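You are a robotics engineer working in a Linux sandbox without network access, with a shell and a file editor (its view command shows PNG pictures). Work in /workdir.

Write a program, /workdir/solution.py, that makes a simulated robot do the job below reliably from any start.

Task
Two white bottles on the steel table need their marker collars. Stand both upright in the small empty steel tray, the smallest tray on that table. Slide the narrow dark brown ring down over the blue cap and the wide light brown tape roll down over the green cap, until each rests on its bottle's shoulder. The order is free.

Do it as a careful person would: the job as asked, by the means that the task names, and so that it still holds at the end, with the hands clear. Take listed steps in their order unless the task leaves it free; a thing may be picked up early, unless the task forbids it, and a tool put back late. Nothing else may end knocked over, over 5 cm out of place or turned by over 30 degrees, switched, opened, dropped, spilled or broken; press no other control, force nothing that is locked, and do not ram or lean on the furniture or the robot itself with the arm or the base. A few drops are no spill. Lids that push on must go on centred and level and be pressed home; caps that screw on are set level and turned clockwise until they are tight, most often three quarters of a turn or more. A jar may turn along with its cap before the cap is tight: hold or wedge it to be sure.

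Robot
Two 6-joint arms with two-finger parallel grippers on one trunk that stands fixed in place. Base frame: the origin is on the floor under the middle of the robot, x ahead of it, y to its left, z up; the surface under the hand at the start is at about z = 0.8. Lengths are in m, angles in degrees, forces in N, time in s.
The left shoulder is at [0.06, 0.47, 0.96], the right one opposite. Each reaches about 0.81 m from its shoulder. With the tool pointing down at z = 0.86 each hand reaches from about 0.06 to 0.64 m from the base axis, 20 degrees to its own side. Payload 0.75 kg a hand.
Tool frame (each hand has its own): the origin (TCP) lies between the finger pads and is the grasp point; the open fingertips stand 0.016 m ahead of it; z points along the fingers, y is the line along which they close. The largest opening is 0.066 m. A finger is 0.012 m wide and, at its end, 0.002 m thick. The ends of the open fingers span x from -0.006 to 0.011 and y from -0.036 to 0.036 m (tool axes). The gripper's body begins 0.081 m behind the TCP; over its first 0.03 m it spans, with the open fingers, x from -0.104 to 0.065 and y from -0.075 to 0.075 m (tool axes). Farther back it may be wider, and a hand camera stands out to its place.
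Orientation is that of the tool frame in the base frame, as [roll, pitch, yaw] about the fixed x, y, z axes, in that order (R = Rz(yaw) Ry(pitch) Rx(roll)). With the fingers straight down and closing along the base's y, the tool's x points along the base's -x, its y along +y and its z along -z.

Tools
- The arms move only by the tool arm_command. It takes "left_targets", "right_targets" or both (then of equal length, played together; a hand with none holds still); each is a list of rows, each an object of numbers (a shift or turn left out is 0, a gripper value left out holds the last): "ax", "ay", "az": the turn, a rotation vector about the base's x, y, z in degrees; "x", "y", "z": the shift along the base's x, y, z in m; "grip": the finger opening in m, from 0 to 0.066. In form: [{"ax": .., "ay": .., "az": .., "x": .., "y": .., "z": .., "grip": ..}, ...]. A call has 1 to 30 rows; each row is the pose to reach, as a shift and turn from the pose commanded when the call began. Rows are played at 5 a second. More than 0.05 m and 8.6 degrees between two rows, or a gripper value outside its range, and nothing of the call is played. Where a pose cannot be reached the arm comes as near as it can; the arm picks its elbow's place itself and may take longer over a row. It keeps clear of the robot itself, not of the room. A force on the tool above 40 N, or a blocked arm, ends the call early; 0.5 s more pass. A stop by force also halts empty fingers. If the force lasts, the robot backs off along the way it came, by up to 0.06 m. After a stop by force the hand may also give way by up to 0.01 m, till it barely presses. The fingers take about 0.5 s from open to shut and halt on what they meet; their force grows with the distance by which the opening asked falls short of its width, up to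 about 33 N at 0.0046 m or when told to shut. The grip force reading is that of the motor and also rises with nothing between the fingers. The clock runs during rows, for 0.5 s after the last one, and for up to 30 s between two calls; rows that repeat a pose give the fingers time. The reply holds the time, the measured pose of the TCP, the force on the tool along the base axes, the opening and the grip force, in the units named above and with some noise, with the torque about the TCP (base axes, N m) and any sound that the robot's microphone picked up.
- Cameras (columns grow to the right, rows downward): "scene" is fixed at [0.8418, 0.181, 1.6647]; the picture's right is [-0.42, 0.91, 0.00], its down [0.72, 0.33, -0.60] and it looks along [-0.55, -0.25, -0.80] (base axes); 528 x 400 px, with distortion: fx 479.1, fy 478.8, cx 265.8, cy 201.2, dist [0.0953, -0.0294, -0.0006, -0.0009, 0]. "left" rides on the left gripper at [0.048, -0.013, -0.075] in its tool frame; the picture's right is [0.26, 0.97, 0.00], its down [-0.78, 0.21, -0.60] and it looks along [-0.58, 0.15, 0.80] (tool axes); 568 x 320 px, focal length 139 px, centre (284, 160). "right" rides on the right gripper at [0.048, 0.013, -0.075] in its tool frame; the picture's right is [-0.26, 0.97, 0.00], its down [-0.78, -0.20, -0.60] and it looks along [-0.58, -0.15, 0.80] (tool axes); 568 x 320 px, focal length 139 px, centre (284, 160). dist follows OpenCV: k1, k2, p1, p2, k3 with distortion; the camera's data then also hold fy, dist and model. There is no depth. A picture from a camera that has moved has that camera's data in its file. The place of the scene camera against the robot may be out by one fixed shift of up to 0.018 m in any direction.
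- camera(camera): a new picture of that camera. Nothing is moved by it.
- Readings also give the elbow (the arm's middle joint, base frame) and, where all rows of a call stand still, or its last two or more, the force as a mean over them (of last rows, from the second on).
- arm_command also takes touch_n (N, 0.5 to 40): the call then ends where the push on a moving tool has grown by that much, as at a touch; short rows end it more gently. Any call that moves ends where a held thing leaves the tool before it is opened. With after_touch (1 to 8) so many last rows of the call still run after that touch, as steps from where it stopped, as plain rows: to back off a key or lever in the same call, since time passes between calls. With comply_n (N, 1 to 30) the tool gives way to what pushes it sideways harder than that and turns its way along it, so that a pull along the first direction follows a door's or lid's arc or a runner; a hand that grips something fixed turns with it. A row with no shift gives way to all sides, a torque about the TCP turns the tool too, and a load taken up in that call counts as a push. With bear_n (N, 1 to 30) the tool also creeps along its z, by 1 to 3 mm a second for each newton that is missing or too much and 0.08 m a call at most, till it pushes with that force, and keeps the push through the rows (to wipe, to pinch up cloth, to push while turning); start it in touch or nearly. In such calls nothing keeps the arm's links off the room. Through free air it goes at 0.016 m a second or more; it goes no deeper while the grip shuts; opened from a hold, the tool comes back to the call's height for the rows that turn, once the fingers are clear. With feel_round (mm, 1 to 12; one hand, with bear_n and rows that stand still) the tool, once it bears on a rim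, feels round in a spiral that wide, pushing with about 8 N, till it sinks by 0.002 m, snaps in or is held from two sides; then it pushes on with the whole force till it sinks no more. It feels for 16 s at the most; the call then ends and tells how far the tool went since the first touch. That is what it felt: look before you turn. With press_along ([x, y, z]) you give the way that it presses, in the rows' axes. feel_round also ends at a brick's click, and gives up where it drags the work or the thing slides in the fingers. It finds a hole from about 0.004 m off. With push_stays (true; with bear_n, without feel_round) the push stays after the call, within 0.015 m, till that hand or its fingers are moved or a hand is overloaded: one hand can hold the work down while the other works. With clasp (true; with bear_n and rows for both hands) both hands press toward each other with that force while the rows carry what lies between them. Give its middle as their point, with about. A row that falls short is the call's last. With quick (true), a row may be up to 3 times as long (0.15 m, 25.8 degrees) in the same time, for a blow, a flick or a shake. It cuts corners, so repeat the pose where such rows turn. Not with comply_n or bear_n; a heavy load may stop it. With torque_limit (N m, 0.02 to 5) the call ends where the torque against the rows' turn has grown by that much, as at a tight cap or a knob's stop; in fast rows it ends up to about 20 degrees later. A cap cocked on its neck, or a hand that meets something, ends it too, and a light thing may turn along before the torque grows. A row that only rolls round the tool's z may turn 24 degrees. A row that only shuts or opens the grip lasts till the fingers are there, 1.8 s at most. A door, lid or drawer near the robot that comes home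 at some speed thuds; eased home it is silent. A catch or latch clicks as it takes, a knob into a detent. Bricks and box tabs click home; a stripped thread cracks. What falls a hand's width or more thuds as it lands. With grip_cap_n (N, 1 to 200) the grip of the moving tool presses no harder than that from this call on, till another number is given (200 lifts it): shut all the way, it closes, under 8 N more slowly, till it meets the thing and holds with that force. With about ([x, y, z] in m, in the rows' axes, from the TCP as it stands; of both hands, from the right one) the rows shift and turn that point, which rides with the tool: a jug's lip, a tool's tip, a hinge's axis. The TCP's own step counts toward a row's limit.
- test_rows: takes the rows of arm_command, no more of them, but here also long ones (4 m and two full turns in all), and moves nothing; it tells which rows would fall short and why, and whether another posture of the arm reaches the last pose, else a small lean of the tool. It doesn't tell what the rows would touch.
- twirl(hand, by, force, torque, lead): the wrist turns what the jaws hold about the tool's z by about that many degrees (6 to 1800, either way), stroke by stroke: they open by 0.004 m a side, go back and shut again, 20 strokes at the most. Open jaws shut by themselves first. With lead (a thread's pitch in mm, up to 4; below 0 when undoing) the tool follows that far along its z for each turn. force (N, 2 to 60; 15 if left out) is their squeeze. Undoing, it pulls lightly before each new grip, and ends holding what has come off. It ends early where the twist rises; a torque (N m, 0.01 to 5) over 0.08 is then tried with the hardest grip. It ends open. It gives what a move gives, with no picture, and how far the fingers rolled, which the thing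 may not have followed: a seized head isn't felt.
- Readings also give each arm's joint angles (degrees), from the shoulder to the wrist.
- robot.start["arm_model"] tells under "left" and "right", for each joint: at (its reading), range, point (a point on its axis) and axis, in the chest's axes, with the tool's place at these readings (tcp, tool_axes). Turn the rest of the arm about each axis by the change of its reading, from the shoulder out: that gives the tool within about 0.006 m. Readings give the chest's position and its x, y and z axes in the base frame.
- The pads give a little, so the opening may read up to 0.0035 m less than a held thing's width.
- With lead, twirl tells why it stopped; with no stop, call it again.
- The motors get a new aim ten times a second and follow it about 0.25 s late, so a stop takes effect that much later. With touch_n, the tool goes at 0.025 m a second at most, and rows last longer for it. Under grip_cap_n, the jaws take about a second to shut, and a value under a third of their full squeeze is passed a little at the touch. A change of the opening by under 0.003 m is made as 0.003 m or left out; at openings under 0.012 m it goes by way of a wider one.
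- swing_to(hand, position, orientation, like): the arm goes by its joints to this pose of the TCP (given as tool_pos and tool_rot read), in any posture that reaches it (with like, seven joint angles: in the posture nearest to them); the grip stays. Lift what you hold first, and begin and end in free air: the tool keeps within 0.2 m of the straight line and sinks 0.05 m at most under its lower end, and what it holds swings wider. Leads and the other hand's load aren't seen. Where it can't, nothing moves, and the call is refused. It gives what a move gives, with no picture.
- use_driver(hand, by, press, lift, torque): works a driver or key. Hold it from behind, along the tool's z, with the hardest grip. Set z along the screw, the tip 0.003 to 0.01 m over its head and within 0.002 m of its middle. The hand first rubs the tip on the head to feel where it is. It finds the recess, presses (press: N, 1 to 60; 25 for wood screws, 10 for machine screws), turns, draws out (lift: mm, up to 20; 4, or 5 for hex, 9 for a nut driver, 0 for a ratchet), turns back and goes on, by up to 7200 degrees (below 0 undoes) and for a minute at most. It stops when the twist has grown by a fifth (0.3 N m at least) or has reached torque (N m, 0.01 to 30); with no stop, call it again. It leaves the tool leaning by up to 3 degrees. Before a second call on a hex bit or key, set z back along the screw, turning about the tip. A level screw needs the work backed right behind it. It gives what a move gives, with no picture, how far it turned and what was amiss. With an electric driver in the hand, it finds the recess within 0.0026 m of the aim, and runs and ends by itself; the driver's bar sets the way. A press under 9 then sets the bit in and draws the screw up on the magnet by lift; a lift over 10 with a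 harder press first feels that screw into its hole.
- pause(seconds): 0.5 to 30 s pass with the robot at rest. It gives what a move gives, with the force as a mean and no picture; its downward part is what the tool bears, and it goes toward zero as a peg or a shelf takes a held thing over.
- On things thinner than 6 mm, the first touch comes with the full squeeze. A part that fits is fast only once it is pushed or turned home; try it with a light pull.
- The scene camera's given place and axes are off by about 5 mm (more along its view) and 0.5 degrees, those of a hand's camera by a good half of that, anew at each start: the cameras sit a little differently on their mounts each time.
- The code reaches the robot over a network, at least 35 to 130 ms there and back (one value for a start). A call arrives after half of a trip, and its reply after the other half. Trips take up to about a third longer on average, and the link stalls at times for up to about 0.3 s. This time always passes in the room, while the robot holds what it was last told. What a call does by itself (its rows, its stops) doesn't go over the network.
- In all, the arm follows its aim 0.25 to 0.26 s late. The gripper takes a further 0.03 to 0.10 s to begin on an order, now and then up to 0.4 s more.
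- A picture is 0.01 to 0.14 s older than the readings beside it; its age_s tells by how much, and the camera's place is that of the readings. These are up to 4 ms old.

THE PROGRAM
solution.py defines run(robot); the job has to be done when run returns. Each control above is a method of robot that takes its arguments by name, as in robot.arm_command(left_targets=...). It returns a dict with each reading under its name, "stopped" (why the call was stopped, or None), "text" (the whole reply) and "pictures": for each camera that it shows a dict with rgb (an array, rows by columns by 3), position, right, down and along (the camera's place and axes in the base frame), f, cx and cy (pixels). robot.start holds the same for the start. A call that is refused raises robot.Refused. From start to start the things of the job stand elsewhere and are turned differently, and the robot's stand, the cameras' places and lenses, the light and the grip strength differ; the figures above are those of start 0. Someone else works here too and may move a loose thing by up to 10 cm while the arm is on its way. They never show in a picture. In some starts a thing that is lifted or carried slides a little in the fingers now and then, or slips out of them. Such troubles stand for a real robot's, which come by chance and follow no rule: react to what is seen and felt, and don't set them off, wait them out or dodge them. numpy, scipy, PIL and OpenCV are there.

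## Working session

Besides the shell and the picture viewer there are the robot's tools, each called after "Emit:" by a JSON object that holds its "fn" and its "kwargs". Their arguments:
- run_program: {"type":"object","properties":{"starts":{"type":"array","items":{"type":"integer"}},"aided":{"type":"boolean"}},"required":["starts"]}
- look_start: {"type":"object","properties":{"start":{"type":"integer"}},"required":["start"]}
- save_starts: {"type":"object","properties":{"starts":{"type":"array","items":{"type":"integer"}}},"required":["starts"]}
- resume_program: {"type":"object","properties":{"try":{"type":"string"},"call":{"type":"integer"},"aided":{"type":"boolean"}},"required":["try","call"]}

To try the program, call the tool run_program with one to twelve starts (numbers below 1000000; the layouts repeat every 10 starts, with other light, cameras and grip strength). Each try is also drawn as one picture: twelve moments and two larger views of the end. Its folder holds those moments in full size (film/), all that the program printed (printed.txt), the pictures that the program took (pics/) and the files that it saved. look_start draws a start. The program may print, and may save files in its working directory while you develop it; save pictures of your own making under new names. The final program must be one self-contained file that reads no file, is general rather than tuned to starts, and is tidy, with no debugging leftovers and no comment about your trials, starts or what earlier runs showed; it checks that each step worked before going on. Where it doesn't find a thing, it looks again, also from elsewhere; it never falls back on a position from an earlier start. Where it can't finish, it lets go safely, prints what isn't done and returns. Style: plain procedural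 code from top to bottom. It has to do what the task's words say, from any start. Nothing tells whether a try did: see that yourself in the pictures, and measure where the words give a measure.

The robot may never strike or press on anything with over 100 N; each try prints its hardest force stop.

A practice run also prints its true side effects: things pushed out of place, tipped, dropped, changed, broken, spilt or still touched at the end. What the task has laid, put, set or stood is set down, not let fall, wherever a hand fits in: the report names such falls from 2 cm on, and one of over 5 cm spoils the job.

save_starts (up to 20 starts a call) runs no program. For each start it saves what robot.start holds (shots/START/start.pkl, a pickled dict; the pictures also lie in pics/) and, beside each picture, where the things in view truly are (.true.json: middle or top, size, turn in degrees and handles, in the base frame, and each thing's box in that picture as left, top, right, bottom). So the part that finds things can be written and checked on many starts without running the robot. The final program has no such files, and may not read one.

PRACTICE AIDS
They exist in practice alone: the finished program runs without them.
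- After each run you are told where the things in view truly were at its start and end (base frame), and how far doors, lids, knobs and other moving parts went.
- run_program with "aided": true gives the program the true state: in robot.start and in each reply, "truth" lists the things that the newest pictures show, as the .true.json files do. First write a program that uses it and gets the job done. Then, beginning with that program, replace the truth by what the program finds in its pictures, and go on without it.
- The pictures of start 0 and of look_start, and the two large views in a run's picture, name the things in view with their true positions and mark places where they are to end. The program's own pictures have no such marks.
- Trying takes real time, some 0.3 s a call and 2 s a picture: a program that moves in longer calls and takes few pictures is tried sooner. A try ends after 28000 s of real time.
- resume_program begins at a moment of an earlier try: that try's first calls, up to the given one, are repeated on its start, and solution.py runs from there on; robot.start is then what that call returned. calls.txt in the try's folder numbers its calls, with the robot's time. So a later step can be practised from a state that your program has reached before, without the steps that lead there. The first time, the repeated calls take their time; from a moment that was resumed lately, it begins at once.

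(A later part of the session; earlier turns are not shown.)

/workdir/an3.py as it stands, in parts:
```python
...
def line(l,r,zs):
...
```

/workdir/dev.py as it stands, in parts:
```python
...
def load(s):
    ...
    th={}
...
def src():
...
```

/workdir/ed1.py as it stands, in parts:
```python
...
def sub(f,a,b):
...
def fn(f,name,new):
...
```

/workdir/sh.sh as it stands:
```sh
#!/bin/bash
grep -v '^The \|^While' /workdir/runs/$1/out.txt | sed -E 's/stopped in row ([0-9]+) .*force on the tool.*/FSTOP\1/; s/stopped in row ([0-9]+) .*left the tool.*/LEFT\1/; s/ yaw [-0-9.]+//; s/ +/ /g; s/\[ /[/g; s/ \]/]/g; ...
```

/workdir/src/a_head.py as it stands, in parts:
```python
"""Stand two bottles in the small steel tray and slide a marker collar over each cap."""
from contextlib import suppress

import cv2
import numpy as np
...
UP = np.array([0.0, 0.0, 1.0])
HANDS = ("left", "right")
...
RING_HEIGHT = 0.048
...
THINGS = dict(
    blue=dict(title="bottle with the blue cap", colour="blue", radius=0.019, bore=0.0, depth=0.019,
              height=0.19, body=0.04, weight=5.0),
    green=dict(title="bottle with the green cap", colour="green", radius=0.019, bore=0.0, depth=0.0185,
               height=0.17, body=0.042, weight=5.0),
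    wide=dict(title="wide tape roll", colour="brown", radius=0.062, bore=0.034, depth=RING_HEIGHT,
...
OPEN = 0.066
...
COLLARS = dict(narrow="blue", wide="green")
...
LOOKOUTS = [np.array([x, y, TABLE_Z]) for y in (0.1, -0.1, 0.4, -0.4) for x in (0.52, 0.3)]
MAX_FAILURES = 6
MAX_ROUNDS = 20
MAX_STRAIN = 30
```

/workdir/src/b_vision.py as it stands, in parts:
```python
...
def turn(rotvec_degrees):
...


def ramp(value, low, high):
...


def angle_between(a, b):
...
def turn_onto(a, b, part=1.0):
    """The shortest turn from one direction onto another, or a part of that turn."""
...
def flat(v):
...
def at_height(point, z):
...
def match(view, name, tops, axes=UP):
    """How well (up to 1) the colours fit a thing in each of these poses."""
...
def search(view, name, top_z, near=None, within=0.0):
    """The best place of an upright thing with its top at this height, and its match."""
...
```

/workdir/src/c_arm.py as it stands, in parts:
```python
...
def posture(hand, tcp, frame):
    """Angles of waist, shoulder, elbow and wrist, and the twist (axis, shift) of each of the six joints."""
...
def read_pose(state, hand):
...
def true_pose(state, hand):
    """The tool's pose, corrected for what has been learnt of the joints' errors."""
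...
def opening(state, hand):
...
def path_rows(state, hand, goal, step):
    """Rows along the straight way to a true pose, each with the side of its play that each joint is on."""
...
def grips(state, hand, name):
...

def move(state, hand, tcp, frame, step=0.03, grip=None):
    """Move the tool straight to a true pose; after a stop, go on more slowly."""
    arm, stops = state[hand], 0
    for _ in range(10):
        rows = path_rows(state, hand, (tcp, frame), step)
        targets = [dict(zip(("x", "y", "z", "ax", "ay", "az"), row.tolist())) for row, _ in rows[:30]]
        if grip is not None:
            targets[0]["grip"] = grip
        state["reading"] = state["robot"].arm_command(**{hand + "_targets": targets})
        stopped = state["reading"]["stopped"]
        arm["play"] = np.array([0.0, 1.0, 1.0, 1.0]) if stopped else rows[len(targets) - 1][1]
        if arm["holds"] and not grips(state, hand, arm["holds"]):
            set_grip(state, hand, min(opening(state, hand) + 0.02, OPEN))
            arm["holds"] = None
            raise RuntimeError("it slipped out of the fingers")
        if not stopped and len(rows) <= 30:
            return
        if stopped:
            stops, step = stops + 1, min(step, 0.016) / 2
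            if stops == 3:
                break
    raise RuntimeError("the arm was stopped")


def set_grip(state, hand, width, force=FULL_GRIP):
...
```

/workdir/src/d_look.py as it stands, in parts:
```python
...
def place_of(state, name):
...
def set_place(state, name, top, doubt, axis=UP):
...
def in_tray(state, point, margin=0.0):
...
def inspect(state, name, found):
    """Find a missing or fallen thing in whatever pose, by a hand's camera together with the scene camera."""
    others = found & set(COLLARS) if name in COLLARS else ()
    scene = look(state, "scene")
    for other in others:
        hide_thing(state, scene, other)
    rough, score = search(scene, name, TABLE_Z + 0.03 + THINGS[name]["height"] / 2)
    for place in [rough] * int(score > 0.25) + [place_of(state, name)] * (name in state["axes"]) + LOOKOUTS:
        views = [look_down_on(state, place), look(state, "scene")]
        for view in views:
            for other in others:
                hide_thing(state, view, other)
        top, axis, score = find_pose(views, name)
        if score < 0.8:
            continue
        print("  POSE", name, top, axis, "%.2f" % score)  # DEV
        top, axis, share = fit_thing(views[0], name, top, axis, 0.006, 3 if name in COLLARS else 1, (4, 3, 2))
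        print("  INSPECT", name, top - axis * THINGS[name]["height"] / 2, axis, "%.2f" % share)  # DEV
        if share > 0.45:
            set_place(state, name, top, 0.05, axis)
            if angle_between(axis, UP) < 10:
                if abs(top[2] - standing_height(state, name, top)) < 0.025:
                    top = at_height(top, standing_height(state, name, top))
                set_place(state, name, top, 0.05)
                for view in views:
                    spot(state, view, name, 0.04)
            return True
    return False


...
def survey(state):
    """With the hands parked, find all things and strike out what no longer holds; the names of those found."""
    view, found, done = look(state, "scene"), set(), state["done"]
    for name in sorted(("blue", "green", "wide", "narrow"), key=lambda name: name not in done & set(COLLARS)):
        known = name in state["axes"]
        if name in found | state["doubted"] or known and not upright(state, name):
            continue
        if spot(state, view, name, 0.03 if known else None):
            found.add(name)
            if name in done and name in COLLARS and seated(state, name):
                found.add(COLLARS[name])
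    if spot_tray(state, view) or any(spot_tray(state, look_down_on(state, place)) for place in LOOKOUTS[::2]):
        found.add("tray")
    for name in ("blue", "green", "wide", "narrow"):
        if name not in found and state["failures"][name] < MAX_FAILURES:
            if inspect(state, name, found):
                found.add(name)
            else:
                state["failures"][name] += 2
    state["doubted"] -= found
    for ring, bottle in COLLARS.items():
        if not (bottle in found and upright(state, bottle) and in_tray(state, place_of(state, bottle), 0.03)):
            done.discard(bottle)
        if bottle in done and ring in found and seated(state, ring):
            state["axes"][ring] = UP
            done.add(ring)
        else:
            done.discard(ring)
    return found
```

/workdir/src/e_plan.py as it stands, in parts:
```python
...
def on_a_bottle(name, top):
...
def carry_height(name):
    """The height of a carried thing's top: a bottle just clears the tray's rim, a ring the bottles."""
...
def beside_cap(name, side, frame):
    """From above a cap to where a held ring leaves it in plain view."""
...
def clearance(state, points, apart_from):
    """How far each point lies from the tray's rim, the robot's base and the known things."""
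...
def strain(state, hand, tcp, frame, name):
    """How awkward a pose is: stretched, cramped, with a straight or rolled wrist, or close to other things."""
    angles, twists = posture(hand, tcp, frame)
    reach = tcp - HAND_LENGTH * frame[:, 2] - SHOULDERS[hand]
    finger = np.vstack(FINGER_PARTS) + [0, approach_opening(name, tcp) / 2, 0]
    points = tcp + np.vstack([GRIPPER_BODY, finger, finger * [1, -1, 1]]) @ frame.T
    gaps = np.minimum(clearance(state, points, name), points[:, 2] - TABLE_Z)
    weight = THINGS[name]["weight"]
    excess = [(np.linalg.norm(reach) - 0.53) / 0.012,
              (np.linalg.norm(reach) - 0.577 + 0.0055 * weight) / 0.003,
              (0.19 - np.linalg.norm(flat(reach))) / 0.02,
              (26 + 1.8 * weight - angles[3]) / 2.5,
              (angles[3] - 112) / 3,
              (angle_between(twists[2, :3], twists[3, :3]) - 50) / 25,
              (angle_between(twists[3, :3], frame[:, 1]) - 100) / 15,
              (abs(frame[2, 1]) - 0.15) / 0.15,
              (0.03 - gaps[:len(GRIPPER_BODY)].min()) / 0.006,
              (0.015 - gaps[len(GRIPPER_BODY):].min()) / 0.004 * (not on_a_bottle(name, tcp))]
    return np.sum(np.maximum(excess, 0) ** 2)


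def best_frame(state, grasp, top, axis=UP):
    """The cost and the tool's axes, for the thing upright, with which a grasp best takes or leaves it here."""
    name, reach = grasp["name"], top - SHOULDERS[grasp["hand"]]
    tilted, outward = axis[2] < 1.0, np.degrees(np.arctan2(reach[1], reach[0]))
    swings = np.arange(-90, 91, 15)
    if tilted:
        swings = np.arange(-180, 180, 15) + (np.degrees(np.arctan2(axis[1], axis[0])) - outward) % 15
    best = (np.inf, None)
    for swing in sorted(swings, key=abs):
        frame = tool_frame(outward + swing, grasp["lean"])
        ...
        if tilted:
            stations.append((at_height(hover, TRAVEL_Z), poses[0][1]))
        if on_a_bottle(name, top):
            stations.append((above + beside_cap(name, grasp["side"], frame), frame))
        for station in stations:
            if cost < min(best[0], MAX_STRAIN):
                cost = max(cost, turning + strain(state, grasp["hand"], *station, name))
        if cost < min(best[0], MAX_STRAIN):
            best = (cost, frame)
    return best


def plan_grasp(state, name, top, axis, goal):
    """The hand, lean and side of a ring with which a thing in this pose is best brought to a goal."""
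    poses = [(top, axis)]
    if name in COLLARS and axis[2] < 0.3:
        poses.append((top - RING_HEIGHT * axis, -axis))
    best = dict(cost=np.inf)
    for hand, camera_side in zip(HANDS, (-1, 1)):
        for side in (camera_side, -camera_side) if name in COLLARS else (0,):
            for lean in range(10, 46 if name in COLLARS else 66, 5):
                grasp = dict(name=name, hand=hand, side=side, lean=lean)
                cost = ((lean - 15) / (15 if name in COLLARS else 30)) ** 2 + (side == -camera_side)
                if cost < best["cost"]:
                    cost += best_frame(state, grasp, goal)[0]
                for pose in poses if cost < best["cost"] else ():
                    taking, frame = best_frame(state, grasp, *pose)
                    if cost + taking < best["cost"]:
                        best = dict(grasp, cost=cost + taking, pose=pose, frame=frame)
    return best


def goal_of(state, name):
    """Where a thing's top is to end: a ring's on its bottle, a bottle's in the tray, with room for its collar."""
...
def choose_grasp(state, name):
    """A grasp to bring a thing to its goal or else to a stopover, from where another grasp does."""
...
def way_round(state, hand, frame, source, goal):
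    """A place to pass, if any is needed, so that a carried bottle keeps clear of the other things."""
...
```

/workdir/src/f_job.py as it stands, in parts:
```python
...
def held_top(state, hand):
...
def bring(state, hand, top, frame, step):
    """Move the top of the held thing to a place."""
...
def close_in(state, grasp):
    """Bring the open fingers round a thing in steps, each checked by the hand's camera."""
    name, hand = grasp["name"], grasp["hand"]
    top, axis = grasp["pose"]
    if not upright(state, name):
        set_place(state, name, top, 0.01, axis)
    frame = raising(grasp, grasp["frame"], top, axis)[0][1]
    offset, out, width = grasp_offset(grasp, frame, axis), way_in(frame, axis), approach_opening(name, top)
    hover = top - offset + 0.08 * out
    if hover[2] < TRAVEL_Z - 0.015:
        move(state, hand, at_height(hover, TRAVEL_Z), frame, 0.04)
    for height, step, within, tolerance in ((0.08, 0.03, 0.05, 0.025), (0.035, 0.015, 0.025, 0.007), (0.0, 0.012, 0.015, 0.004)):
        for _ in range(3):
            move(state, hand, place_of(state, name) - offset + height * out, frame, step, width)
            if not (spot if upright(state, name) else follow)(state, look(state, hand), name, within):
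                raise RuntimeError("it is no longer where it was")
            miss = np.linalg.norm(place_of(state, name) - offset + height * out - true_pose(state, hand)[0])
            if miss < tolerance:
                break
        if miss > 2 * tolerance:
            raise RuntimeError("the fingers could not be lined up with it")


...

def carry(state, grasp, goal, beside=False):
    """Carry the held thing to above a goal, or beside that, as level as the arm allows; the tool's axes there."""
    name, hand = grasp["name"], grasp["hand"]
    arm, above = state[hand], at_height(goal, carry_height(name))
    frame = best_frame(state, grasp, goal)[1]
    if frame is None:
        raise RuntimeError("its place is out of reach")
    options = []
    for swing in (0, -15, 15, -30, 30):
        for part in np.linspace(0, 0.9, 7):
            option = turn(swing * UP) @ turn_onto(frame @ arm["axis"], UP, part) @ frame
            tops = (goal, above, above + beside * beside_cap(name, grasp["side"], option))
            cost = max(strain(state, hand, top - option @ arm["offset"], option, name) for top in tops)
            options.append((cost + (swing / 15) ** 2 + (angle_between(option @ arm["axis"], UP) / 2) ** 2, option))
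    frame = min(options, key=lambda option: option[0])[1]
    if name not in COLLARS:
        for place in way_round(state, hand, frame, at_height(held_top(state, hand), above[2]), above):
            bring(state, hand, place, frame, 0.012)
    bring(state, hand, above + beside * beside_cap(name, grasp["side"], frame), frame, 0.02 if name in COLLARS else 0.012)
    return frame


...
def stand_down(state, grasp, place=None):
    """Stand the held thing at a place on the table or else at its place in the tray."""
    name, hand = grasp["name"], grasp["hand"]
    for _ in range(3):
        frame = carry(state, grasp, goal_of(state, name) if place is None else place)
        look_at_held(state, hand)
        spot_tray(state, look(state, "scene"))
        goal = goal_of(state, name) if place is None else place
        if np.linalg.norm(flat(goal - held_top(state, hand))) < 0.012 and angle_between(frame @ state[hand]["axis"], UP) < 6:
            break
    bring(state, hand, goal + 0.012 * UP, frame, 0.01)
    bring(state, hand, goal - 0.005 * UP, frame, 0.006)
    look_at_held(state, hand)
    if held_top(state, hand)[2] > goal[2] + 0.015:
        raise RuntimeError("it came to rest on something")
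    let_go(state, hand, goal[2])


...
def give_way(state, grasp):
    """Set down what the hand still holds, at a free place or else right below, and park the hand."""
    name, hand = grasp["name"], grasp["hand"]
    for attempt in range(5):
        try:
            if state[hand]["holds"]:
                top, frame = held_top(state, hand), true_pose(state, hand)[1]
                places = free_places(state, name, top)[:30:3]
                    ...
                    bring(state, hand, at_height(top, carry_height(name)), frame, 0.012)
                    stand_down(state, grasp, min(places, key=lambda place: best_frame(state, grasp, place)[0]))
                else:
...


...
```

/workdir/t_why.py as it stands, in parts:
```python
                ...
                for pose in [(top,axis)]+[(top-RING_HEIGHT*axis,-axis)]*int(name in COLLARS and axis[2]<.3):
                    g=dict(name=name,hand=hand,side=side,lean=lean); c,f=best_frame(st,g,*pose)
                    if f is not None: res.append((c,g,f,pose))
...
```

```bash
cd /workdir && ./sh.sh 016_start27 | sed -n '3p;13,36p' | cut -c1-330
```

```text
#3 r t=3 n=5 [.250 -.464 1.128] F13 w .066  |#4 |#5 spot scene blue [.458 .171 .99] .98 1.00 1 spot scene green [.46 -.493 .97] .98 1.00 0 spot scene wide [.269 -.228 .848] .97 1.00 1 spot scene narrow [.272 -.058 .848] .88 .72 0 tray scene [.505 -.132] 90.0 .95
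#19 r t=22 n=5 [.466 -.194 .978] F4 w .037  TRUE green [.467 -.191 .901] tilt 1
#20 r t=23 n=3 [.468 -.192 .967] F19 w .037  TRUE green [.468 -.191 .89] tilt 1 |#21 held green slid [. -. -1.] 1 [.472 -.192 .976] tilt 1 .78
#22 r t=25 n=1 [.468 -.192 .967] F2 w .066 
#23 r t=27 n=6 [.461 -.199 1.015] F8 w .066  |#24 spot right green [.469 -.194 .974] .98 .99 1
#25 r t=29 n=3 [.458 -.201 1.066] F9 w .066 
#26 r t=31 n=9 [.249 -.468 1.130] F13 w .066  |#27 spot scene blue [.457 .179 .99] .98 1.00 1 spot scene green [.468 -.188 .974] .98 1.00 0 spot scene wide [.269 -.222 .848] .97 .99 2 spot scene narrow [.271 -.051 .848] .88 .72 1 tray scene [.504 -.124] 90.0 .90
ROUND ['blue' 'green' 'narrow' 'tray' 'wide'] ['blue' 'wide']
PLAN blue left 0 65 7.4 None
#28 l t=36 n=19 [.470 .283 1.061] F15 w .066  |#29 spot left blue [.44 .169 .98] .98 1.00 4
#30 l t=38 n=6 [.451 .214 1.010] F6 w .066  |#31 spot left blue [.459 .169 .989] .98 .99 5
#32 l t=40 n=5 [.447 .170 .976] F6 w .066  |#33 spot left blue [.462 .165 .99] .98 .75 5
#34 l t=42 n=1 [.447 .169 .975] F6 w .037 
#35 l t=43 n=5 [.450 .169 1.037] F13 w .037  TRUE blue [.459 .166 .96] tilt 2 |#36 held blue slid [-1. . -1.] 3 [.462 .166 1.055] tilt 2 .96
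#37 l t=47 n=19 [.462 .030 1.045] F17 w .037  TRUE blue [.475 .035 .967] tilt 4 |#38 held blue slid [-2. . 3.] 1 [.476 .029 1.065] tilt 1 .94 |#39 tray scene [.506 -.131] 91.0 .88
#40 l t=48 n=8 [.462 .028 1.044] F19 w .037  TRUE blue [.474 .032 .966] tilt 4 |#41 held blue slid [. . -.] 0 [.475 .026 1.064] tilt 1 .89 |#42 tray scene [.506 -.131] 91.0 .88
#43 l t=50 n=8 [.462 .025 1.045] F20 w .037  TRUE blue [.472 .027 .967] tilt 3 |#44 held blue slid [. -. -1.] 1 [.472 .022 1.065] tilt 0 .88 |#45 tray scene [.506 -.131] 91.0 .87
#46 l t=52 n=10 [.463 .022 1.043] F19 w .037  TRUE blue [.471 .023 .963] tilt 3
#47 l t=56 n=18 [.460 -.058 .993] F21 w .037  TRUE blue [.464 -.046 .902] tilt 8 |#48 held blue slid [-4. -1. 3.] 7 [.473 -.064 1.005] tilt 8 .89
#49 l t=58 n=1 [.461 -.059 .988] F20 w .066  TRUE blue [.465 -.037 .9] tilt 3
#50 l t=60 n=9 [.387 -.030 1.040] F20 w .066  TRUE blue [.466 -.031 .899] tilt 0 |#51 spot left blue [.47 -.035 .999] .98 .67 4
#52 l t=61 n=4 [.341 -.011 1.079] F18 w .066 
#53 l t=65 n=13 [.238 .475 1.129] F12 w .066  |#54 spot scene blue [.471 -.036 .994] .98 1.00 0 spot scene green [.471 -.197 .974] .98 .97 0 spot scene wide [.273 -.229 .848] .97 1.00 1 spot scene narrow [.276 -.061 .848] .88 .71 1 tray scene [.506 -.134] 90.0 .82
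ROUND ['blue' 'green' 'narrow' 'tray' 'wide'] ['wide' 'narrow']
PLAN wide right 1 15 .1 None
```

```bash
cd /workdir && python3 - <<'E'
import pickle
L=pickle.load(open('/workdir/runs/016_start27/log.pkl','rb'))
print('\n'.join(l for l in L[37][2]['text'].split('\n') if not l.startswith(('right','chest'))))
print([k for k in L[37][2] if not k.startswith(('left','right','chest'))])
for i in (35,37,40,43,46,47): print(L[i][2]['left_joint angles'],L[i][2]['left_tool_rot'],{k:round(v,3) for k,v in L[i][1]['left_targets'][-1].items()})
E
export OMP_NUM_THREADS=1 OPENBLAS_NUM_THREADS=1; python3 an7.py >/dev/null; python3 - <<'E'
import pickle,glob,re,collections
C=collections.defaultdict(list)
for f in sorted(glob.glob('/workdir/runs/0*/arm.pkl')):
    for i,k,kw,r in pickle.load(open(f,'rb')):
        for l in r.get('text','').split('\n'):
            if not re.match(r'(left|right)[_ ]|chest|time|stops so far',l): C[re.sub(r'[-0-9.]+','N',l)[:150]].append(f[14:-8]+':%d'%i)
for k,v in C.items(): print(len(v),k,v[:8])
E
```

```text
time: 46.9
left_tool_pos: [0.4626, 0.0305, 1.0453]
left_tool_rot: [170.2, 63.9, 120.5]
left_wrist_force: [-12.3, 10.8, -4.5]
left_moment: [0.21, 0.36, -0.09]
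left_grip_width: 0.037
left_grasp_force: 28.9
left_joint angles: [47.0, 14.8, 0.0, 95.2, 14.4, 5.9, -19.9]
left_elbow: [0.1522, 0.3719, 1.2351]
left hand out of reach, approached as far as the arm can: row 12 (row 12: the arm can't take that pose from this posture; short by 0.004 m and 1.0 degrees)
left joints allow a turn about the tool's z of: [170.0, -200.0]
['stopped', 'text', 'time', 'truth', 'pictures']
[16.5, 19.4, 0.0, 89.3, 66.1, 76.2, -103.4] [-178.2, 63.4, 81.9] {'x': 0.001, 'y': -0.001, 'z': 0.093, 'ax': -0.998, 'ay': -4.128, 'az': -0.315}
[47.0, 14.8, 0.0, 95.2, 14.4, 5.9, -19.9] [170.2, 63.9, 120.5] {'x': 0.016, 'y': -0.228, 'z': -0.005, 'ax': -2.476, 'ay': -3.815, 'az': 78.778}
[47.6, 15.2, 0.0, 95.0, 1.6, 5.5, -6.6] [169.9, 63.9, 121.0] {'x': -0.005, 'y': -0.086, 'z': -0.003, 'ax': -2.527, 'ay': -2.768, 'az': 29.083}
[48.3, 15.5, 0.0, 94.5, -16.5, 5.4, 12.5] [170.3, 64.4, 122.6] {'x': -0.005, 'y': -0.084, 'z': -0.002, 'ax': -2.597, 'ay': -2.765, 'az': 28.358}
[49.1, 16.1, 0.0, 94.1, -34.9, 5.8, 31.3] [169.4, 64.6, 122.8] {'x': -0.003, 'y': -0.083, 'z': -0.049, 'ax': -2.218, 'ay': -2.858, 'az': 27.064}
[64.4, 38.4, 0.0, 70.6, -81.2, 42.2, 91.2] [165.0, 69.6, 144.5] {'x': -0.003, 'y': -0.08, 'z': -0.064, 'ax': -2.432, 'ay': -2.643, 'az': 26.029}
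16 stopped in row N (right hand): the held thing left the tool; the commanded pose is now the measured one ['010_start1:16', '010_start3:14', '013_start15:71', '013_start18:59', '013_start23:89', '015_start37:91', '015_start37:110', '016_start28:16']
1 stopped in row N (right hand): the force on the tool passed its limit at N N (the readings are from after the stop); the commanded pose is now the mea ['010_start11:20']
7 stopped in row N (left hand): the held thing left the tool; the commanded pose is now the measured one ['010_start5:37', '013_start23:35', '013_start23:51', '014_start1:27', '014_start1:45', '016_start41:93', '016_start43:35']
27 stopped in row N (left hand): the force on the tool passed its limit at N N (the readings are from after the stop); the commanded pose is now the meas ['012_start1:40', '012_start1:41', '012_start1:42', '012_start1:43', '012_start1:45', '012_start1:46', '012_start1:47', '012_start1:49']
2 stopped in row N (right hand): the force on the tool passed its limit at N N (the readings are from after the stop) (hand on the other arm); the comma ['013_start21:52', '013_start21:57']
```

```bash
cd /workdir && cat > an11.py <<'E'
from dev import *
import sys,re
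exec(src())
for f in sorted(glob.glob(sys.argv[1]+'/arm.pkl')):
    prev=None; out=[]
    for i,k,kw,r in pickle.load(open(f,'rb')):
        if k=='arm_command':
            h='left' if 'left_targets' in kw else 'right'; p,fr=read_pose(dict(reading=prev),h); rows=kw[h+'_targets']
            R=np.array([[x.get(a,0) for a in ('x','y','z','ax','ay','az')] for x in rows])
            w=min(posture(h,p+x[:3],turn(x[3:])@fr)[0][3] for x in R); short=np.linalg.norm(p+R[-1,:3]-r[h+'_tool_pos'])
            m=re.search(r'out of reach.*?\((.*)',r['text'])
            J=r[h+'_joint angles']
            if m or w<14 or J[5]<0 or abs(J[4])>110 or (short>.04 and not r['stopped']): out.append('%d%s w%.0f short%.0f J%s %s'%(i,h[0],w,short*1000,np.round(J[4:]).astype(int),m.group(1)[7:40] if m else ''))
        prev=r
    if out: print(f[5:-8],len(out),'; '.join(out[:5]))
E
python3 an11.py 'runs/01[1-9]*'; python3 - <<'E'
import pickle
d=pickle.load(open('/workdir/shots/0/start.pkl','rb'))['arm_model']['left']
print([j['range'] for j in (d['joints'] if 'joints' in d else d.values()) if isinstance(j,dict)])
E
```

```text
011_start8 1 35r w38 short44 J[ 2 48  0] 
013_start18 1 37r w38 short44 J[ 2 48  0] 
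013_start21 8 14l w22 short85 J[-40  28  45] ; 16l w9 short259 J[-38  28  44] ; 17l w10 short181 J[-37  26  42] ; 18l w10 short100 J[-35  24  40] ; 19l w25 short45 J[-27  31  31] 
015_start32 1 69l w38 short41 J[ 0 48  0] 
016_start27 5 37l w2 short91 J[ 14   6 -20]  the arm can't take that pose fro; 40l w7 short84 J[ 2  6 -7] the arm can't take that pose from; 43l w8 short81 J[-16   5  12] the arm can't take that pose from; 46l w7 short93 J[-35   6  31] the arm can't take that pose from; 47l w7 short13 J[-81  42  91] 
016_start28 1 55r w38 short43 J[ 2 48  0] 
016_start38 1 71r w38 short44 J[ 2 49  0] 
016_start42 1 35l w38 short40 J[ 0 49  0] 
[]
```

```bash
cd /workdir && cat > e.py <<'E'
from ed1 import *
fn('c_arm.py','move','''
def move(state, hand, tcp, frame, step=0.03, grip=None):
    """Move the tool straight to a true pose; where it is stopped or falls short, go on more slowly."""
    arm, setbacks = state[hand], 0
    while setbacks < 3:
        rows = path_rows(state, hand, (tcp, frame), step)
        targets = [dict(zip(("x", "y", "z", "ax", "ay", "az"), row.tolist())) for row, _ in rows[:30]]
        if grip is not None:
            targets[0]["grip"] = grip
        distance = np.linalg.norm(tcp - true_pose(state, hand)[0])
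        state["reading"] = state["robot"].arm_command(**{hand + "_targets": targets})
        stopped = state["reading"]["stopped"]
        arm["play"] = np.array([0.0, 1.0, 1.0, 1.0]) if stopped else rows[len(targets) - 1][1]
        if arm["holds"] and not grips(state, hand, arm["holds"]):
            set_grip(state, hand, min(opening(state, hand) + 0.02, OPEN))
            arm["holds"] = None
            raise RuntimeError("it slipped out of the fingers")
        if stopped or np.linalg.norm(tcp - true_pose(state, hand)[0]) > 0.04 + distance * (1 - len(targets) / len(rows)):
            setbacks, step = setbacks + 1, max(min(step, 0.016) / 2, 0.004)
        elif len(rows) <= 30:
            return
    raise RuntimeError("the arm was stopped")
''')
sub('e_plan.py','''    weight = THINGS[name]["weight"]
    excess = [(np.linalg.norm(reach) - 0.53) / 0.012,
              (np.linalg.norm(reach) - 0.577 + 0.0055 * weight) / 0.003,
''','''    weight, stretch = THINGS[name]["weight"], np.linalg.norm(reach)
    excess = [(stretch - 0.53) / 0.012,
              (stretch - 0.577 + 0.0055 * weight) / 0.003,
''')
sub('e_plan.py','(26 + 1.8 * weight - angles[3]) / 2.5,','(26 + 1.8 * weight * ramp(stretch, 0.5, 0.55) - angles[3]) / 3,')
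fn('e_plan.py','plan_grasp','''
def passage(state, hand, first, last, name):
    """The highest strain on the straight way between two poses of the tool."""
    way = Rotation.from_matrix(last[1] @ first[1].T).as_rotvec(degrees=True)
    return max(strain(state, hand, first[0] + part * (last[0] - first[0]), turn(part * way) @ first[1], name)
               for part in np.linspace(0.2, 0.8, 5))


def plan_grasp(state, name, top, axis, goal):
    """The hand, lean and side of a ring with which a thing in this pose is best brought to a goal."""
    poses = [(top, axis)]
    if name in COLLARS and axis[2] < 0.3:
        poses.append((top - RING_HEIGHT * axis, -axis))
    best = dict(cost=np.inf)
    for hand, camera_side in zip(HANDS, (-1, 1)):
        sides, steepest, scale = ((camera_side, -camera_side), 45, 15) if name in COLLARS else ((0,), 65, 30)
        for side, lean, pose in product(sides, range(10, steepest + 1, 5), poses):
            grasp = dict(name=name, hand=hand, side=side, lean=lean, pose=pose)
            cost, ends = ((lean - 15) / scale) ** 2 + (side == -camera_side), []
            for end in ((goal, UP), pose):
                if cost < best["cost"]:
                    extra, above = best_pose_above(state, grasp, *end)
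                    cost, ends = cost + extra, ends + [above]
            if cost < best["cost"]:
                cost += passage(state, hand, *ends, name)
            if cost < best["cost"]:
                best = dict(grasp, cost=cost, frame=ends[1][1])
    return best
''')
sub('e_plan.py','''def best_frame(state, grasp, top, axis=UP):
    """The cost and the tool's axes, for the thing upright, with which a grasp best takes or leaves it here."""''','''def best_pose_above(state, grasp, top, axis=UP):
    """The least cost at which a grasp takes or leaves a thing here, and the tool's pose with the thing lifted."""''')
sub('e_plan.py','            best = (cost, frame)\n','            best = (cost, (above, frame))\n')
sub('a_head.py','from contextlib import suppress\n','from contextlib import suppress\nfrom itertools import product\n')
sub('a_head.py','MAX_FAILURES = 6\nMAX_ROUNDS = 20','MAX_FAILURES = 8\nMAX_ROUNDS = 30')
fn('f_job.py','carry','''
def carry(state, grasp, goal, beside=False):
    """Carry the held thing to above a goal, or beside that, as level as the arm allows; the tool's axes there."""
    name, hand = grasp["name"], grasp["hand"]
    arm, above = state[hand], at_height(goal, carry_height(name))
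    planned = best_pose_above(state, grasp, goal)[1]
    if planned is None:
        raise RuntimeError("its place is out of reach")
    options = []
    for swing, part in product((0, -15, 15, -30, 30), np.linspace(0, 0.9, 7)):
        frame = turn(swing * UP) @ turn_onto(planned[1] @ arm["axis"], UP, part) @ planned[1]
        stop = above + beside * beside_cap(name, grasp["side"], frame)
        cost = max(strain(state, hand, top - frame @ arm["offset"], frame, name) for top in (goal, above, stop))
        options.append((cost + (swing / 15) ** 2 + (angle_between(frame @ arm["axis"], UP) / 2) ** 2, stop, frame))
    _, stop, frame = min(options, key=lambda option: option[0])
    if name not in COLLARS:
        for place in way_round(state, hand, frame, at_height(held_top(state, hand), above[2]), above):
            bring(state, hand, place, frame, 0.012)
    bring(state, hand, stop, frame, 0.02 if name in COLLARS else 0.012)
    return frame
''')
sub('f_job.py','best_frame(state, grasp, place)[0]','best_pose_above(state, grasp, place)[0]')
sub('f_job.py','''    for _ in range(3):
        frame = carry(state, grasp, goal_of(state, name) if place is None else place)
''','''    for tilt_limit in (6, 10, 18, 18):
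        frame = carry(state, grasp, goal_of(state, name) if place is None else place)
''')
sub('f_job.py','''        if np.linalg.norm(flat(goal - held_top(state, hand))) < 0.012 and angle_between(frame @ state[hand]["axis"], UP) < 6:
            break
''','''        tilt = angle_between(frame @ state[hand]["axis"], UP)
        if np.linalg.norm(flat(goal - held_top(state, hand))) < 0.015 and tilt < tilt_limit:
            break
    else:
        raise RuntimeError("it could not be brought over its place")
''')
sub('d_look.py','        if share > 0.45:\n','        if score + share > 1.8 and (in_tray(state, top) or not on_a_bottle(name, top)):\n')
sub('d_look.py','state["failures"][name] += 2','state["failures"][name] += 3')
E
python3 e.py; sed -i 's/c,f=best_frame(st,g,\*pose)/c,f=best_pose_above(st,g,*pose); f=f and f[1]/' t_why.py; ./mk.sh; cat > t_plan.py <<'E'
from dev import *
import sys,copy,time
exec(src())
np.set_printoptions(precision=3,suppress=True,linewidth=200)
RUNS={0:'016_start40',1:'016_start41',2:'016_start42',3:'016_start43',4:'015_start34',5:'016_start25',6:'016_start26',7:'016_start27',8:'016_start28',9:'016_start29'}
g=np.random.default_rng(1); N=int(sys.argv[1])
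def short(p): return '%s%d/%d %.0f%s'%(p['hand'][0],p['side'],p['lean'],p['cost'],'R' if p['stopover'] is not None else '')
for L in map(int,sys.argv[2]):
    st=pickle.load(open(f'runs/{RUNS[L]}/states.pkl','rb'))[0][1]; st['table_from']=min(place_of(st,n)[0] for n in THINGS); line=[]
    for n in ('green','blue','wide','narrow'):
        p0=place_of(st,n); bad=[]; cs=[]
        while len(cs)<N*(1 if n in COLLARS else 0.4):
            a=g.uniform(0,6.28); p=p0+g.uniform(.05,.1)*np.array([np.cos(a),np.sin(a),0])
            if p[0]<(.27 if L==2 else .21)+THINGS[n]['body']*.8 or in_tray(st,p) or clearance(st,at_height(p,.82)[None],n)[0]<THINGS[n]['body']+.005: continue
            s2=copy.deepcopy(st); set_place(s2,n,p,.01)
            try: cs.append(choose_grasp(s2,n)['cost'])
            except RuntimeError: cs.append(99); bad.append(p[:2].round(2))
        for k in range(3):
            t=time.time(); p=choose_grasp(st,n); line.append(n[0]+':'+short(p))
            set_place(st,n,goal_of(st,n) if p['stopover'] is None else p['stopover'],.01)
            if p['stopover'] is None: break
        if cs: line.append('(max %.0f %s)'%(max(cs),' '.join(map(str,bad))))
    print(L,' '.join(line),flush=True)
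E
export OMP_NUM_THREADS=1 OPENBLAS_NUM_THREADS=1; (timeout 550 python3 t_plan.py 10 01234 > v/p1.txt & timeout 550 python3 t_plan.py 10 56789 > v/p2.txt; wait); cat v/p1.txt v/p2.txt
```

```text
1270 solution.py
0 g:r0/30 0 (max 0 ) b:l0/35 0 (max 0 ) w:r1/30 2 (max 3 ) n:l-1/35 3 (max 3 )
1 g:r0/15 11R g:l0/35 1 (max 11 ) b:l0/15 0 (max 0 ) w:l1/35 9 (max 9 ) n:l-1/15 1 (max 1 )
2 g:r0/30 0 (max 0 ) b:l0/40 14R b:r0/50 3 (max 15 ) w:r1/30 3 (max 3 ) n:r1/45 13 (max 15 )
3 g:r0/45 2 (max 2 ) b:l0/35 1 (max 2 ) w:r1/45 12 (max 16 ) n:l-1/35 3 (max 5 )
4 g:r0/50 3 (max 4 ) b:l0/25 0 (max 1 ) w:l1/45 11 (max 19 ) n:l-1/25 1 (max 1 )
5 g:r0/20 0 (max 0 ) b:l0/40 1 (max 2 ) w:r1/20 1 (max 1 ) n:l-1/40 6 (max 8 )
6 g:r0/25 0 (max 0 ) b:l0/50 3 (max 3 ) w:r1/25 1 (max 1 ) n:l-1/45 11 (max 12 )
7 g:r0/15 0 (max 0 ) b:l0/55 5 (max 6 ) w:r1/15 0 (max 1 ) n:r1/30 4 (max 5 )
8 g:r0/15 0 (max 0 ) b:r0/40 1 (max 10 ) w:r1/15 0 (max 1 ) n:r1/25 1 (max 1 )
9 g:r0/45 1 (max 1 ) b:l0/25 0 (max 1 ) w:l1/40 11 (max 16 ) n:l-1/25 1 (max 1 )
```

```bash
cd /workdir && ls && cat mk.sh && wc -l src/*.py && cat src/a_head.py src/c_arm.py
```

```text
__pycache__
an1.py
an10.py
an11.py
an2.py
an3.py
an4.py
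an5.py
an6.py
an7.py
an8.py
an9.py
dev.py
e.py
ed1.py
exp_base.py
force.pkl
held.pkl
kin.py
mk.sh
pics
pics.py
replay.py
runs
sab.sh
sh.sh
shots
solution.py
src
src_v2
start0
t_fit.py
t_hand.py
t_held.py
t_plan.py
t_scene.py
t_show.py
t_slide.py
t_tray.py
t_why.py
v
wrap.py
#!/bin/bash
cd /workdir
if [ "$1" = final ]; then cat src/[a-y]_*.py | grep -v '# DEV' > solution.py; else cat src/[a-y]_*.py wrap.py > solution.py; fi
python3 -m py_compile solution.py && wc -l solution.py
   73 src/a_head.py
  341 src/b_vision.py
  134 src/c_arm.py
  239 src/d_look.py
  202 src/e_plan.py
  228 src/f_job.py
 1217 total
"""Stand two bottles in the small steel tray and slide a marker collar over each cap."""
from contextlib import suppress
from itertools import product

import cv2
import numpy as np
from scipy.spatial.transform import Rotation

UP = np.array([0.0, 0.0, 1.0])
HANDS = ("left", "right")

# Sizes of the things (m) and their weights (N).
TABLE_Z = 0.8
TRAY_HALF = np.array([0.162, 0.122])
TRAY_CORNER = 0.032
TRAY_FLOOR_HALF = np.array([0.143, 0.103])
TRAY_RIM = 0.042
TRAY_FLOOR = 0.004
BOTTLE_SHOULDER = 0.068
RING_HEIGHT = 0.048
# A thing's place is the middle of its top face; "radius" and "depth" describe its coloured part.
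THINGS = dict(
    blue=dict(title="bottle with the blue cap", colour="blue", radius=0.019, bore=0.0, depth=0.019,
              height=0.19, body=0.04, weight=5.0),
    green=dict(title="bottle with the green cap", colour="green", radius=0.019, bore=0.0, depth=0.0185,
               height=0.17, body=0.042, weight=5.0),
    wide=dict(title="wide tape roll", colour="brown", radius=0.062, bore=0.034, depth=RING_HEIGHT,
              height=RING_HEIGHT, body=0.062, weight=2.0),
    narrow=dict(title="narrow ring", colour="brown", radius=0.041, bore=0.036, depth=RING_HEIGHT,
                height=RING_HEIGHT, body=0.041, weight=0.3))
# Mix of red, green and blue that falls when going outward over an edge of each colour.
CONTRAST = dict(blue=(-1, 0, 1), green=(-0.6, 1, -0.4), brown=(1, 0, -1), black=(-0.3, -0.4, -0.3))

# A finger in tool axes, with y counted outward from its pad: its two straight edges with their
# outward sides, and the corners of its wedge and of its knuckle.
FINGER_EDGES = [((0.0076, 0.0049, 0.014), (0.0153, 0.0197, -0.022), (1, 1, 0)),
                ((-0.003, 0.0008, 0.014), (-0.0257, 0.0069, -0.05), (-1, -1, 0))]
FINGER_PARTS = [
    [(0.007, 0.0, 0.021), (0.007, 0.003, 0.021), (-0.002, 0.0, 0.021), (0.016, 0.003, -0.022),
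     (0.016, 0.021, -0.022), (-0.028, 0.006, -0.055), (0.02, 0.006, -0.055)],
    [(0.016, 0.02, -0.022), (0.019, 0.036, -0.029), (0.021, 0.05, -0.04), (0.021, 0.052, -0.055),
     (0.021, 0.006, -0.055), (-0.028, 0.006, -0.055), (-0.02, 0.008, -0.09), (-0.01, 0.07, -0.08)]]

# The arms.
SHOULDERS = dict(left=np.array([0.06, 0.47, 0.96]), right=np.array([0.06, -0.47, 0.96]))
UPPER_ARM, FOREARM, HAND_LENGTH = 0.306, 0.3, 0.2
OPEN = 0.066
# Limits on the grip (N): none, and one under which a bottle swivels between the pads.
FULL_GRIP, SWIVEL_GRIP = 200, 9
PARKED = np.array([0.19, 0.0, 0.17])
TRAVEL_Z = 1.075
BASE_FRONT, BASE_TOP = 0.19, 0.85
# The hand's camera and points on the gripper's rail, motor and wrist, in tool axes.
CAMERA_PLACE = np.array([0.048, 0.0, -0.075])
GRIPPER_BODY = np.array(
    [(x, y, z) for x in (-0.035, 0.015, 0.065) for y in np.linspace(-0.085, 0.085, 5) for z in (-0.081, -0.125)]
    + [(x, y, z) for x in (-0.12, -0.075) for y in (-0.03, 0.03) for z in (-0.081, -0.14)]
    + [(x, y, z) for x in (-0.04, 0.04) for y in (-0.04, 0.04) for z in (-0.17, -0.22)])

# Where each camera's six errors and each thing's place lie in the estimate that is kept of them all.
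SLOTS = dict(left=slice(0, 6), right=slice(6, 12), scene=slice(12, 18), blue=slice(18, 21),
             green=slice(21, 24), narrow=slice(24, 27), wide=slice(27, 30), tray=slice(30, 33))
JOINT_ERRORS = np.radians([1.2, 0.7, 0.9, 1.6, 2.7, 2.2])
SCENE_ERRORS = np.array([0.008, 0.008, 0.008, 0.012, 0.012, 0.012])

COLLARS = dict(narrow="blue", wide="green")
# How far a seated ring's top lies above its cap's top.
SEATS = dict(narrow=-0.003, wide=0.004)
# Places on the table that a hand looks down on when something is missing.
LOOKOUTS = [np.array([x, y, TABLE_Z]) for y in (0.1, -0.1, 0.4, -0.4) for x in (0.52, 0.3)]
MAX_FAILURES = 8
MAX_ROUNDS = 30
MAX_STRAIN = 30


# ---------------------------------------------------------------- arms

def tool_frame(heading, lean):
    """Tool axes with level jaws and the fingers leaning from straight down toward a heading."""
    return Rotation.from_euler("ZY", [heading, 180 - lean], degrees=True).as_matrix()


def posture(hand, tcp, frame):
    """Angles of waist, shoulder, elbow and wrist, and the twist (axis, shift) of each of the six joints."""
    shoulder, wrist = SHOULDERS[hand], tcp - HAND_LENGTH * frame[:, 2]
    reach = wrist - shoulder
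    out = unit(flat(reach))
    bend = np.arccos(np.clip((reach @ reach - UPPER_ARM ** 2 - FOREARM ** 2) / (2 * UPPER_ARM * FOREARM), -1, 1))
    rise = np.arctan2(reach[2], reach @ out) + np.arctan2(FOREARM * np.sin(bend), UPPER_ARM + FOREARM * np.cos(bend))
    elbow = shoulder + UPPER_ARM * (np.cos(rise) * out + np.sin(rise) * UP)
    forearm, across = unit(wrist - elbow), np.array([-out[1], out[0], 0.0])
    axes = np.array([UP, across, across, unit(np.cross(forearm, frame[:, 2])), forearm, frame[:, 2]])
    pivots = np.array([shoulder, shoulder, elbow, wrist, wrist, wrist])
    angles = np.r_[np.degrees([np.arctan2(out[1], out[0]), -rise, bend]), angle_between(forearm, frame[:, 2])]
    return angles, np.hstack([axes, np.cross(pivots, axes)])


def shift_at(twist, point):
    return np.cross(twist[..., :3], point) + twist[..., 3:]


def twisted(twist, point, frame):
    return point + shift_at(twist, point), Rotation.from_rotvec(twist[:3]).as_matrix() @ frame


def read_pose(state, hand):
    reading = state["reading"]
    return (np.array(reading[hand + "_tool_pos"]),
            Rotation.from_euler("xyz", reading[hand + "_tool_rot"], degrees=True).as_matrix())


def true_pose(state, hand):
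    """The tool's pose, corrected for what has been learnt of the joints' errors."""
    pose = read_pose(state, hand)
    return twisted(state["mean"][SLOTS[hand]] @ posture(hand, *pose)[1], *pose)


def opening(state, hand):
    return state["reading"][hand + "_grip_width"]


def lead(twists, tcp, play, load):
    """Shift and turn by which a command has to lead the tool, against joint friction and a load."""
    shifts = shift_at(twists[:4], tcp)
    levers = -shifts[:, 2]
    sag = np.array([0.0, 0.39, 0.27, 0.8]) * load * levers
    friction = np.array([0.15, 0.3 + 1.45 * levers[1], 0.47, 0.22]) + 0.3 * np.abs(sag)
    angles = play * friction - sag - np.array([0.0, 2.1 * levers[1], 0.0, 0.0])
    return np.r_[np.radians(angles) @ shifts, angles @ twists[:4, :3]]


def path_rows(state, hand, goal, step):
    """Rows along the straight way to a true pose, each with the side of its play that each joint is on."""
    arm = state[hand]
    tcp, frame = read_pose(state, hand)
    aim = goal
    for _ in range(2):
        aim = twisted(-state["mean"][SLOTS[hand]] @ posture(hand, *aim)[1], *goal)
    way = np.r_[aim[0] - tcp, Rotation.from_matrix(aim[1] @ frame.T).as_rotvec(degrees=True)]
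    count = int(max(1, np.linalg.norm(way[:3]) / step, np.linalg.norm(way[3:]) / 6)) + 1
    passed, twists = posture(hand, tcp, frame)
    play, first_lead = arm["play"], lead(twists, tcp, arm["play"], arm["load"])
    arm["load"] = THINGS[arm["holds"]]["weight"] if arm["holds"] else 0.0
    rows, last = [], np.zeros(6)
    for part in np.linspace(0, 1, count + 1)[1:, None] * way:
        angles, twists = posture(hand, tcp + part[:3], turn(part[3:]) @ frame)
        play = np.where(np.abs(angles - passed) > 0.1, np.sign(angles - passed), play)
        passed = np.where(np.sign(angles - passed) == play, angles, passed)
        row = part + lead(twists, tcp + part[:3], play, arm["load"]) - first_lead
        pieces = int(max(np.linalg.norm((row - last)[:3]) / 0.045, np.linalg.norm((row - last)[3:]) / 8)) + 1
        rows += [(piece, play) for piece in np.linspace(last, row, pieces + 1)[1:]]
        last = row
    return rows


def wall(name):
    """The width that the fingers take hold of: a ring's wall or a whole cap."""
    thing = THINGS[name]
    return thing["radius"] - thing["bore"] if thing["bore"] else 2 * thing["radius"]


def grips(state, hand, name):
    return 0.35 * wall(name) < opening(state, hand) < wall(name) + 0.01


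def move(state, hand, tcp, frame, step=0.03, grip=None):
    """Move the tool straight to a true pose; where it is stopped or falls short, go on more slowly."""
    arm, setbacks = state[hand], 0
    while setbacks < 3:
        rows = path_rows(state, hand, (tcp, frame), step)
        targets = [dict(zip(("x", "y", "z", "ax", "ay", "az"), row.tolist())) for row, _ in rows[:30]]
        if grip is not None:
            targets[0]["grip"] = grip
        distance = np.linalg.norm(tcp - true_pose(state, hand)[0])
        state["reading"] = state["robot"].arm_command(**{hand + "_targets": targets})
        stopped = state["reading"]["stopped"]
        arm["play"] = np.array([0.0, 1.0, 1.0, 1.0]) if stopped else rows[len(targets) - 1][1]
        if arm["holds"] and not grips(state, hand, arm["holds"]):
            set_grip(state, hand, min(opening(state, hand) + 0.02, OPEN))
            arm["holds"] = None
            raise RuntimeError("it slipped out of the fingers")
        if stopped or np.linalg.norm(tcp - true_pose(state, hand)[0]) > 0.04 + distance * (1 - len(targets) / len(rows)):
            setbacks, step = setbacks + 1, max(min(step, 0.016) / 2, 0.004)
        elif len(rows) <= 30:
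            return
    raise RuntimeError("the arm was stopped")


def set_grip(state, hand, width, force=FULL_GRIP):
    state["reading"] = state["robot"].arm_command(grip_cap_n=force, **{hand + "_targets": [{"grip": width}]})


def way_out(frame):
    """The way from a grasp, for each metre of height, along which the hand's camera keeps it in view."""
    lean = np.clip(angle_between(frame[:, 2], -UP) - 8, 0, 52)
    return UP - np.tan(np.radians(lean)) * unit(flat(frame[:, 2]))


def park(state, hand):
    """Rise above the bottles and draw the hand back to its own side."""
    tcp, frame = true_pose(state, hand)
    if tcp[2] < TRAVEL_Z - 0.015:
        tcp = tcp + min(TRAVEL_Z - tcp[2], 0.05) * way_out(frame)
        move(state, hand, tcp, frame, 0.02)
    if tcp[2] < TRAVEL_Z - 0.015:
        move(state, hand, at_height(tcp, TRAVEL_Z), frame)
    move(state, hand, SHOULDERS[hand] + PARKED, tool_frame(0, 0), 0.04, OPEN)
```

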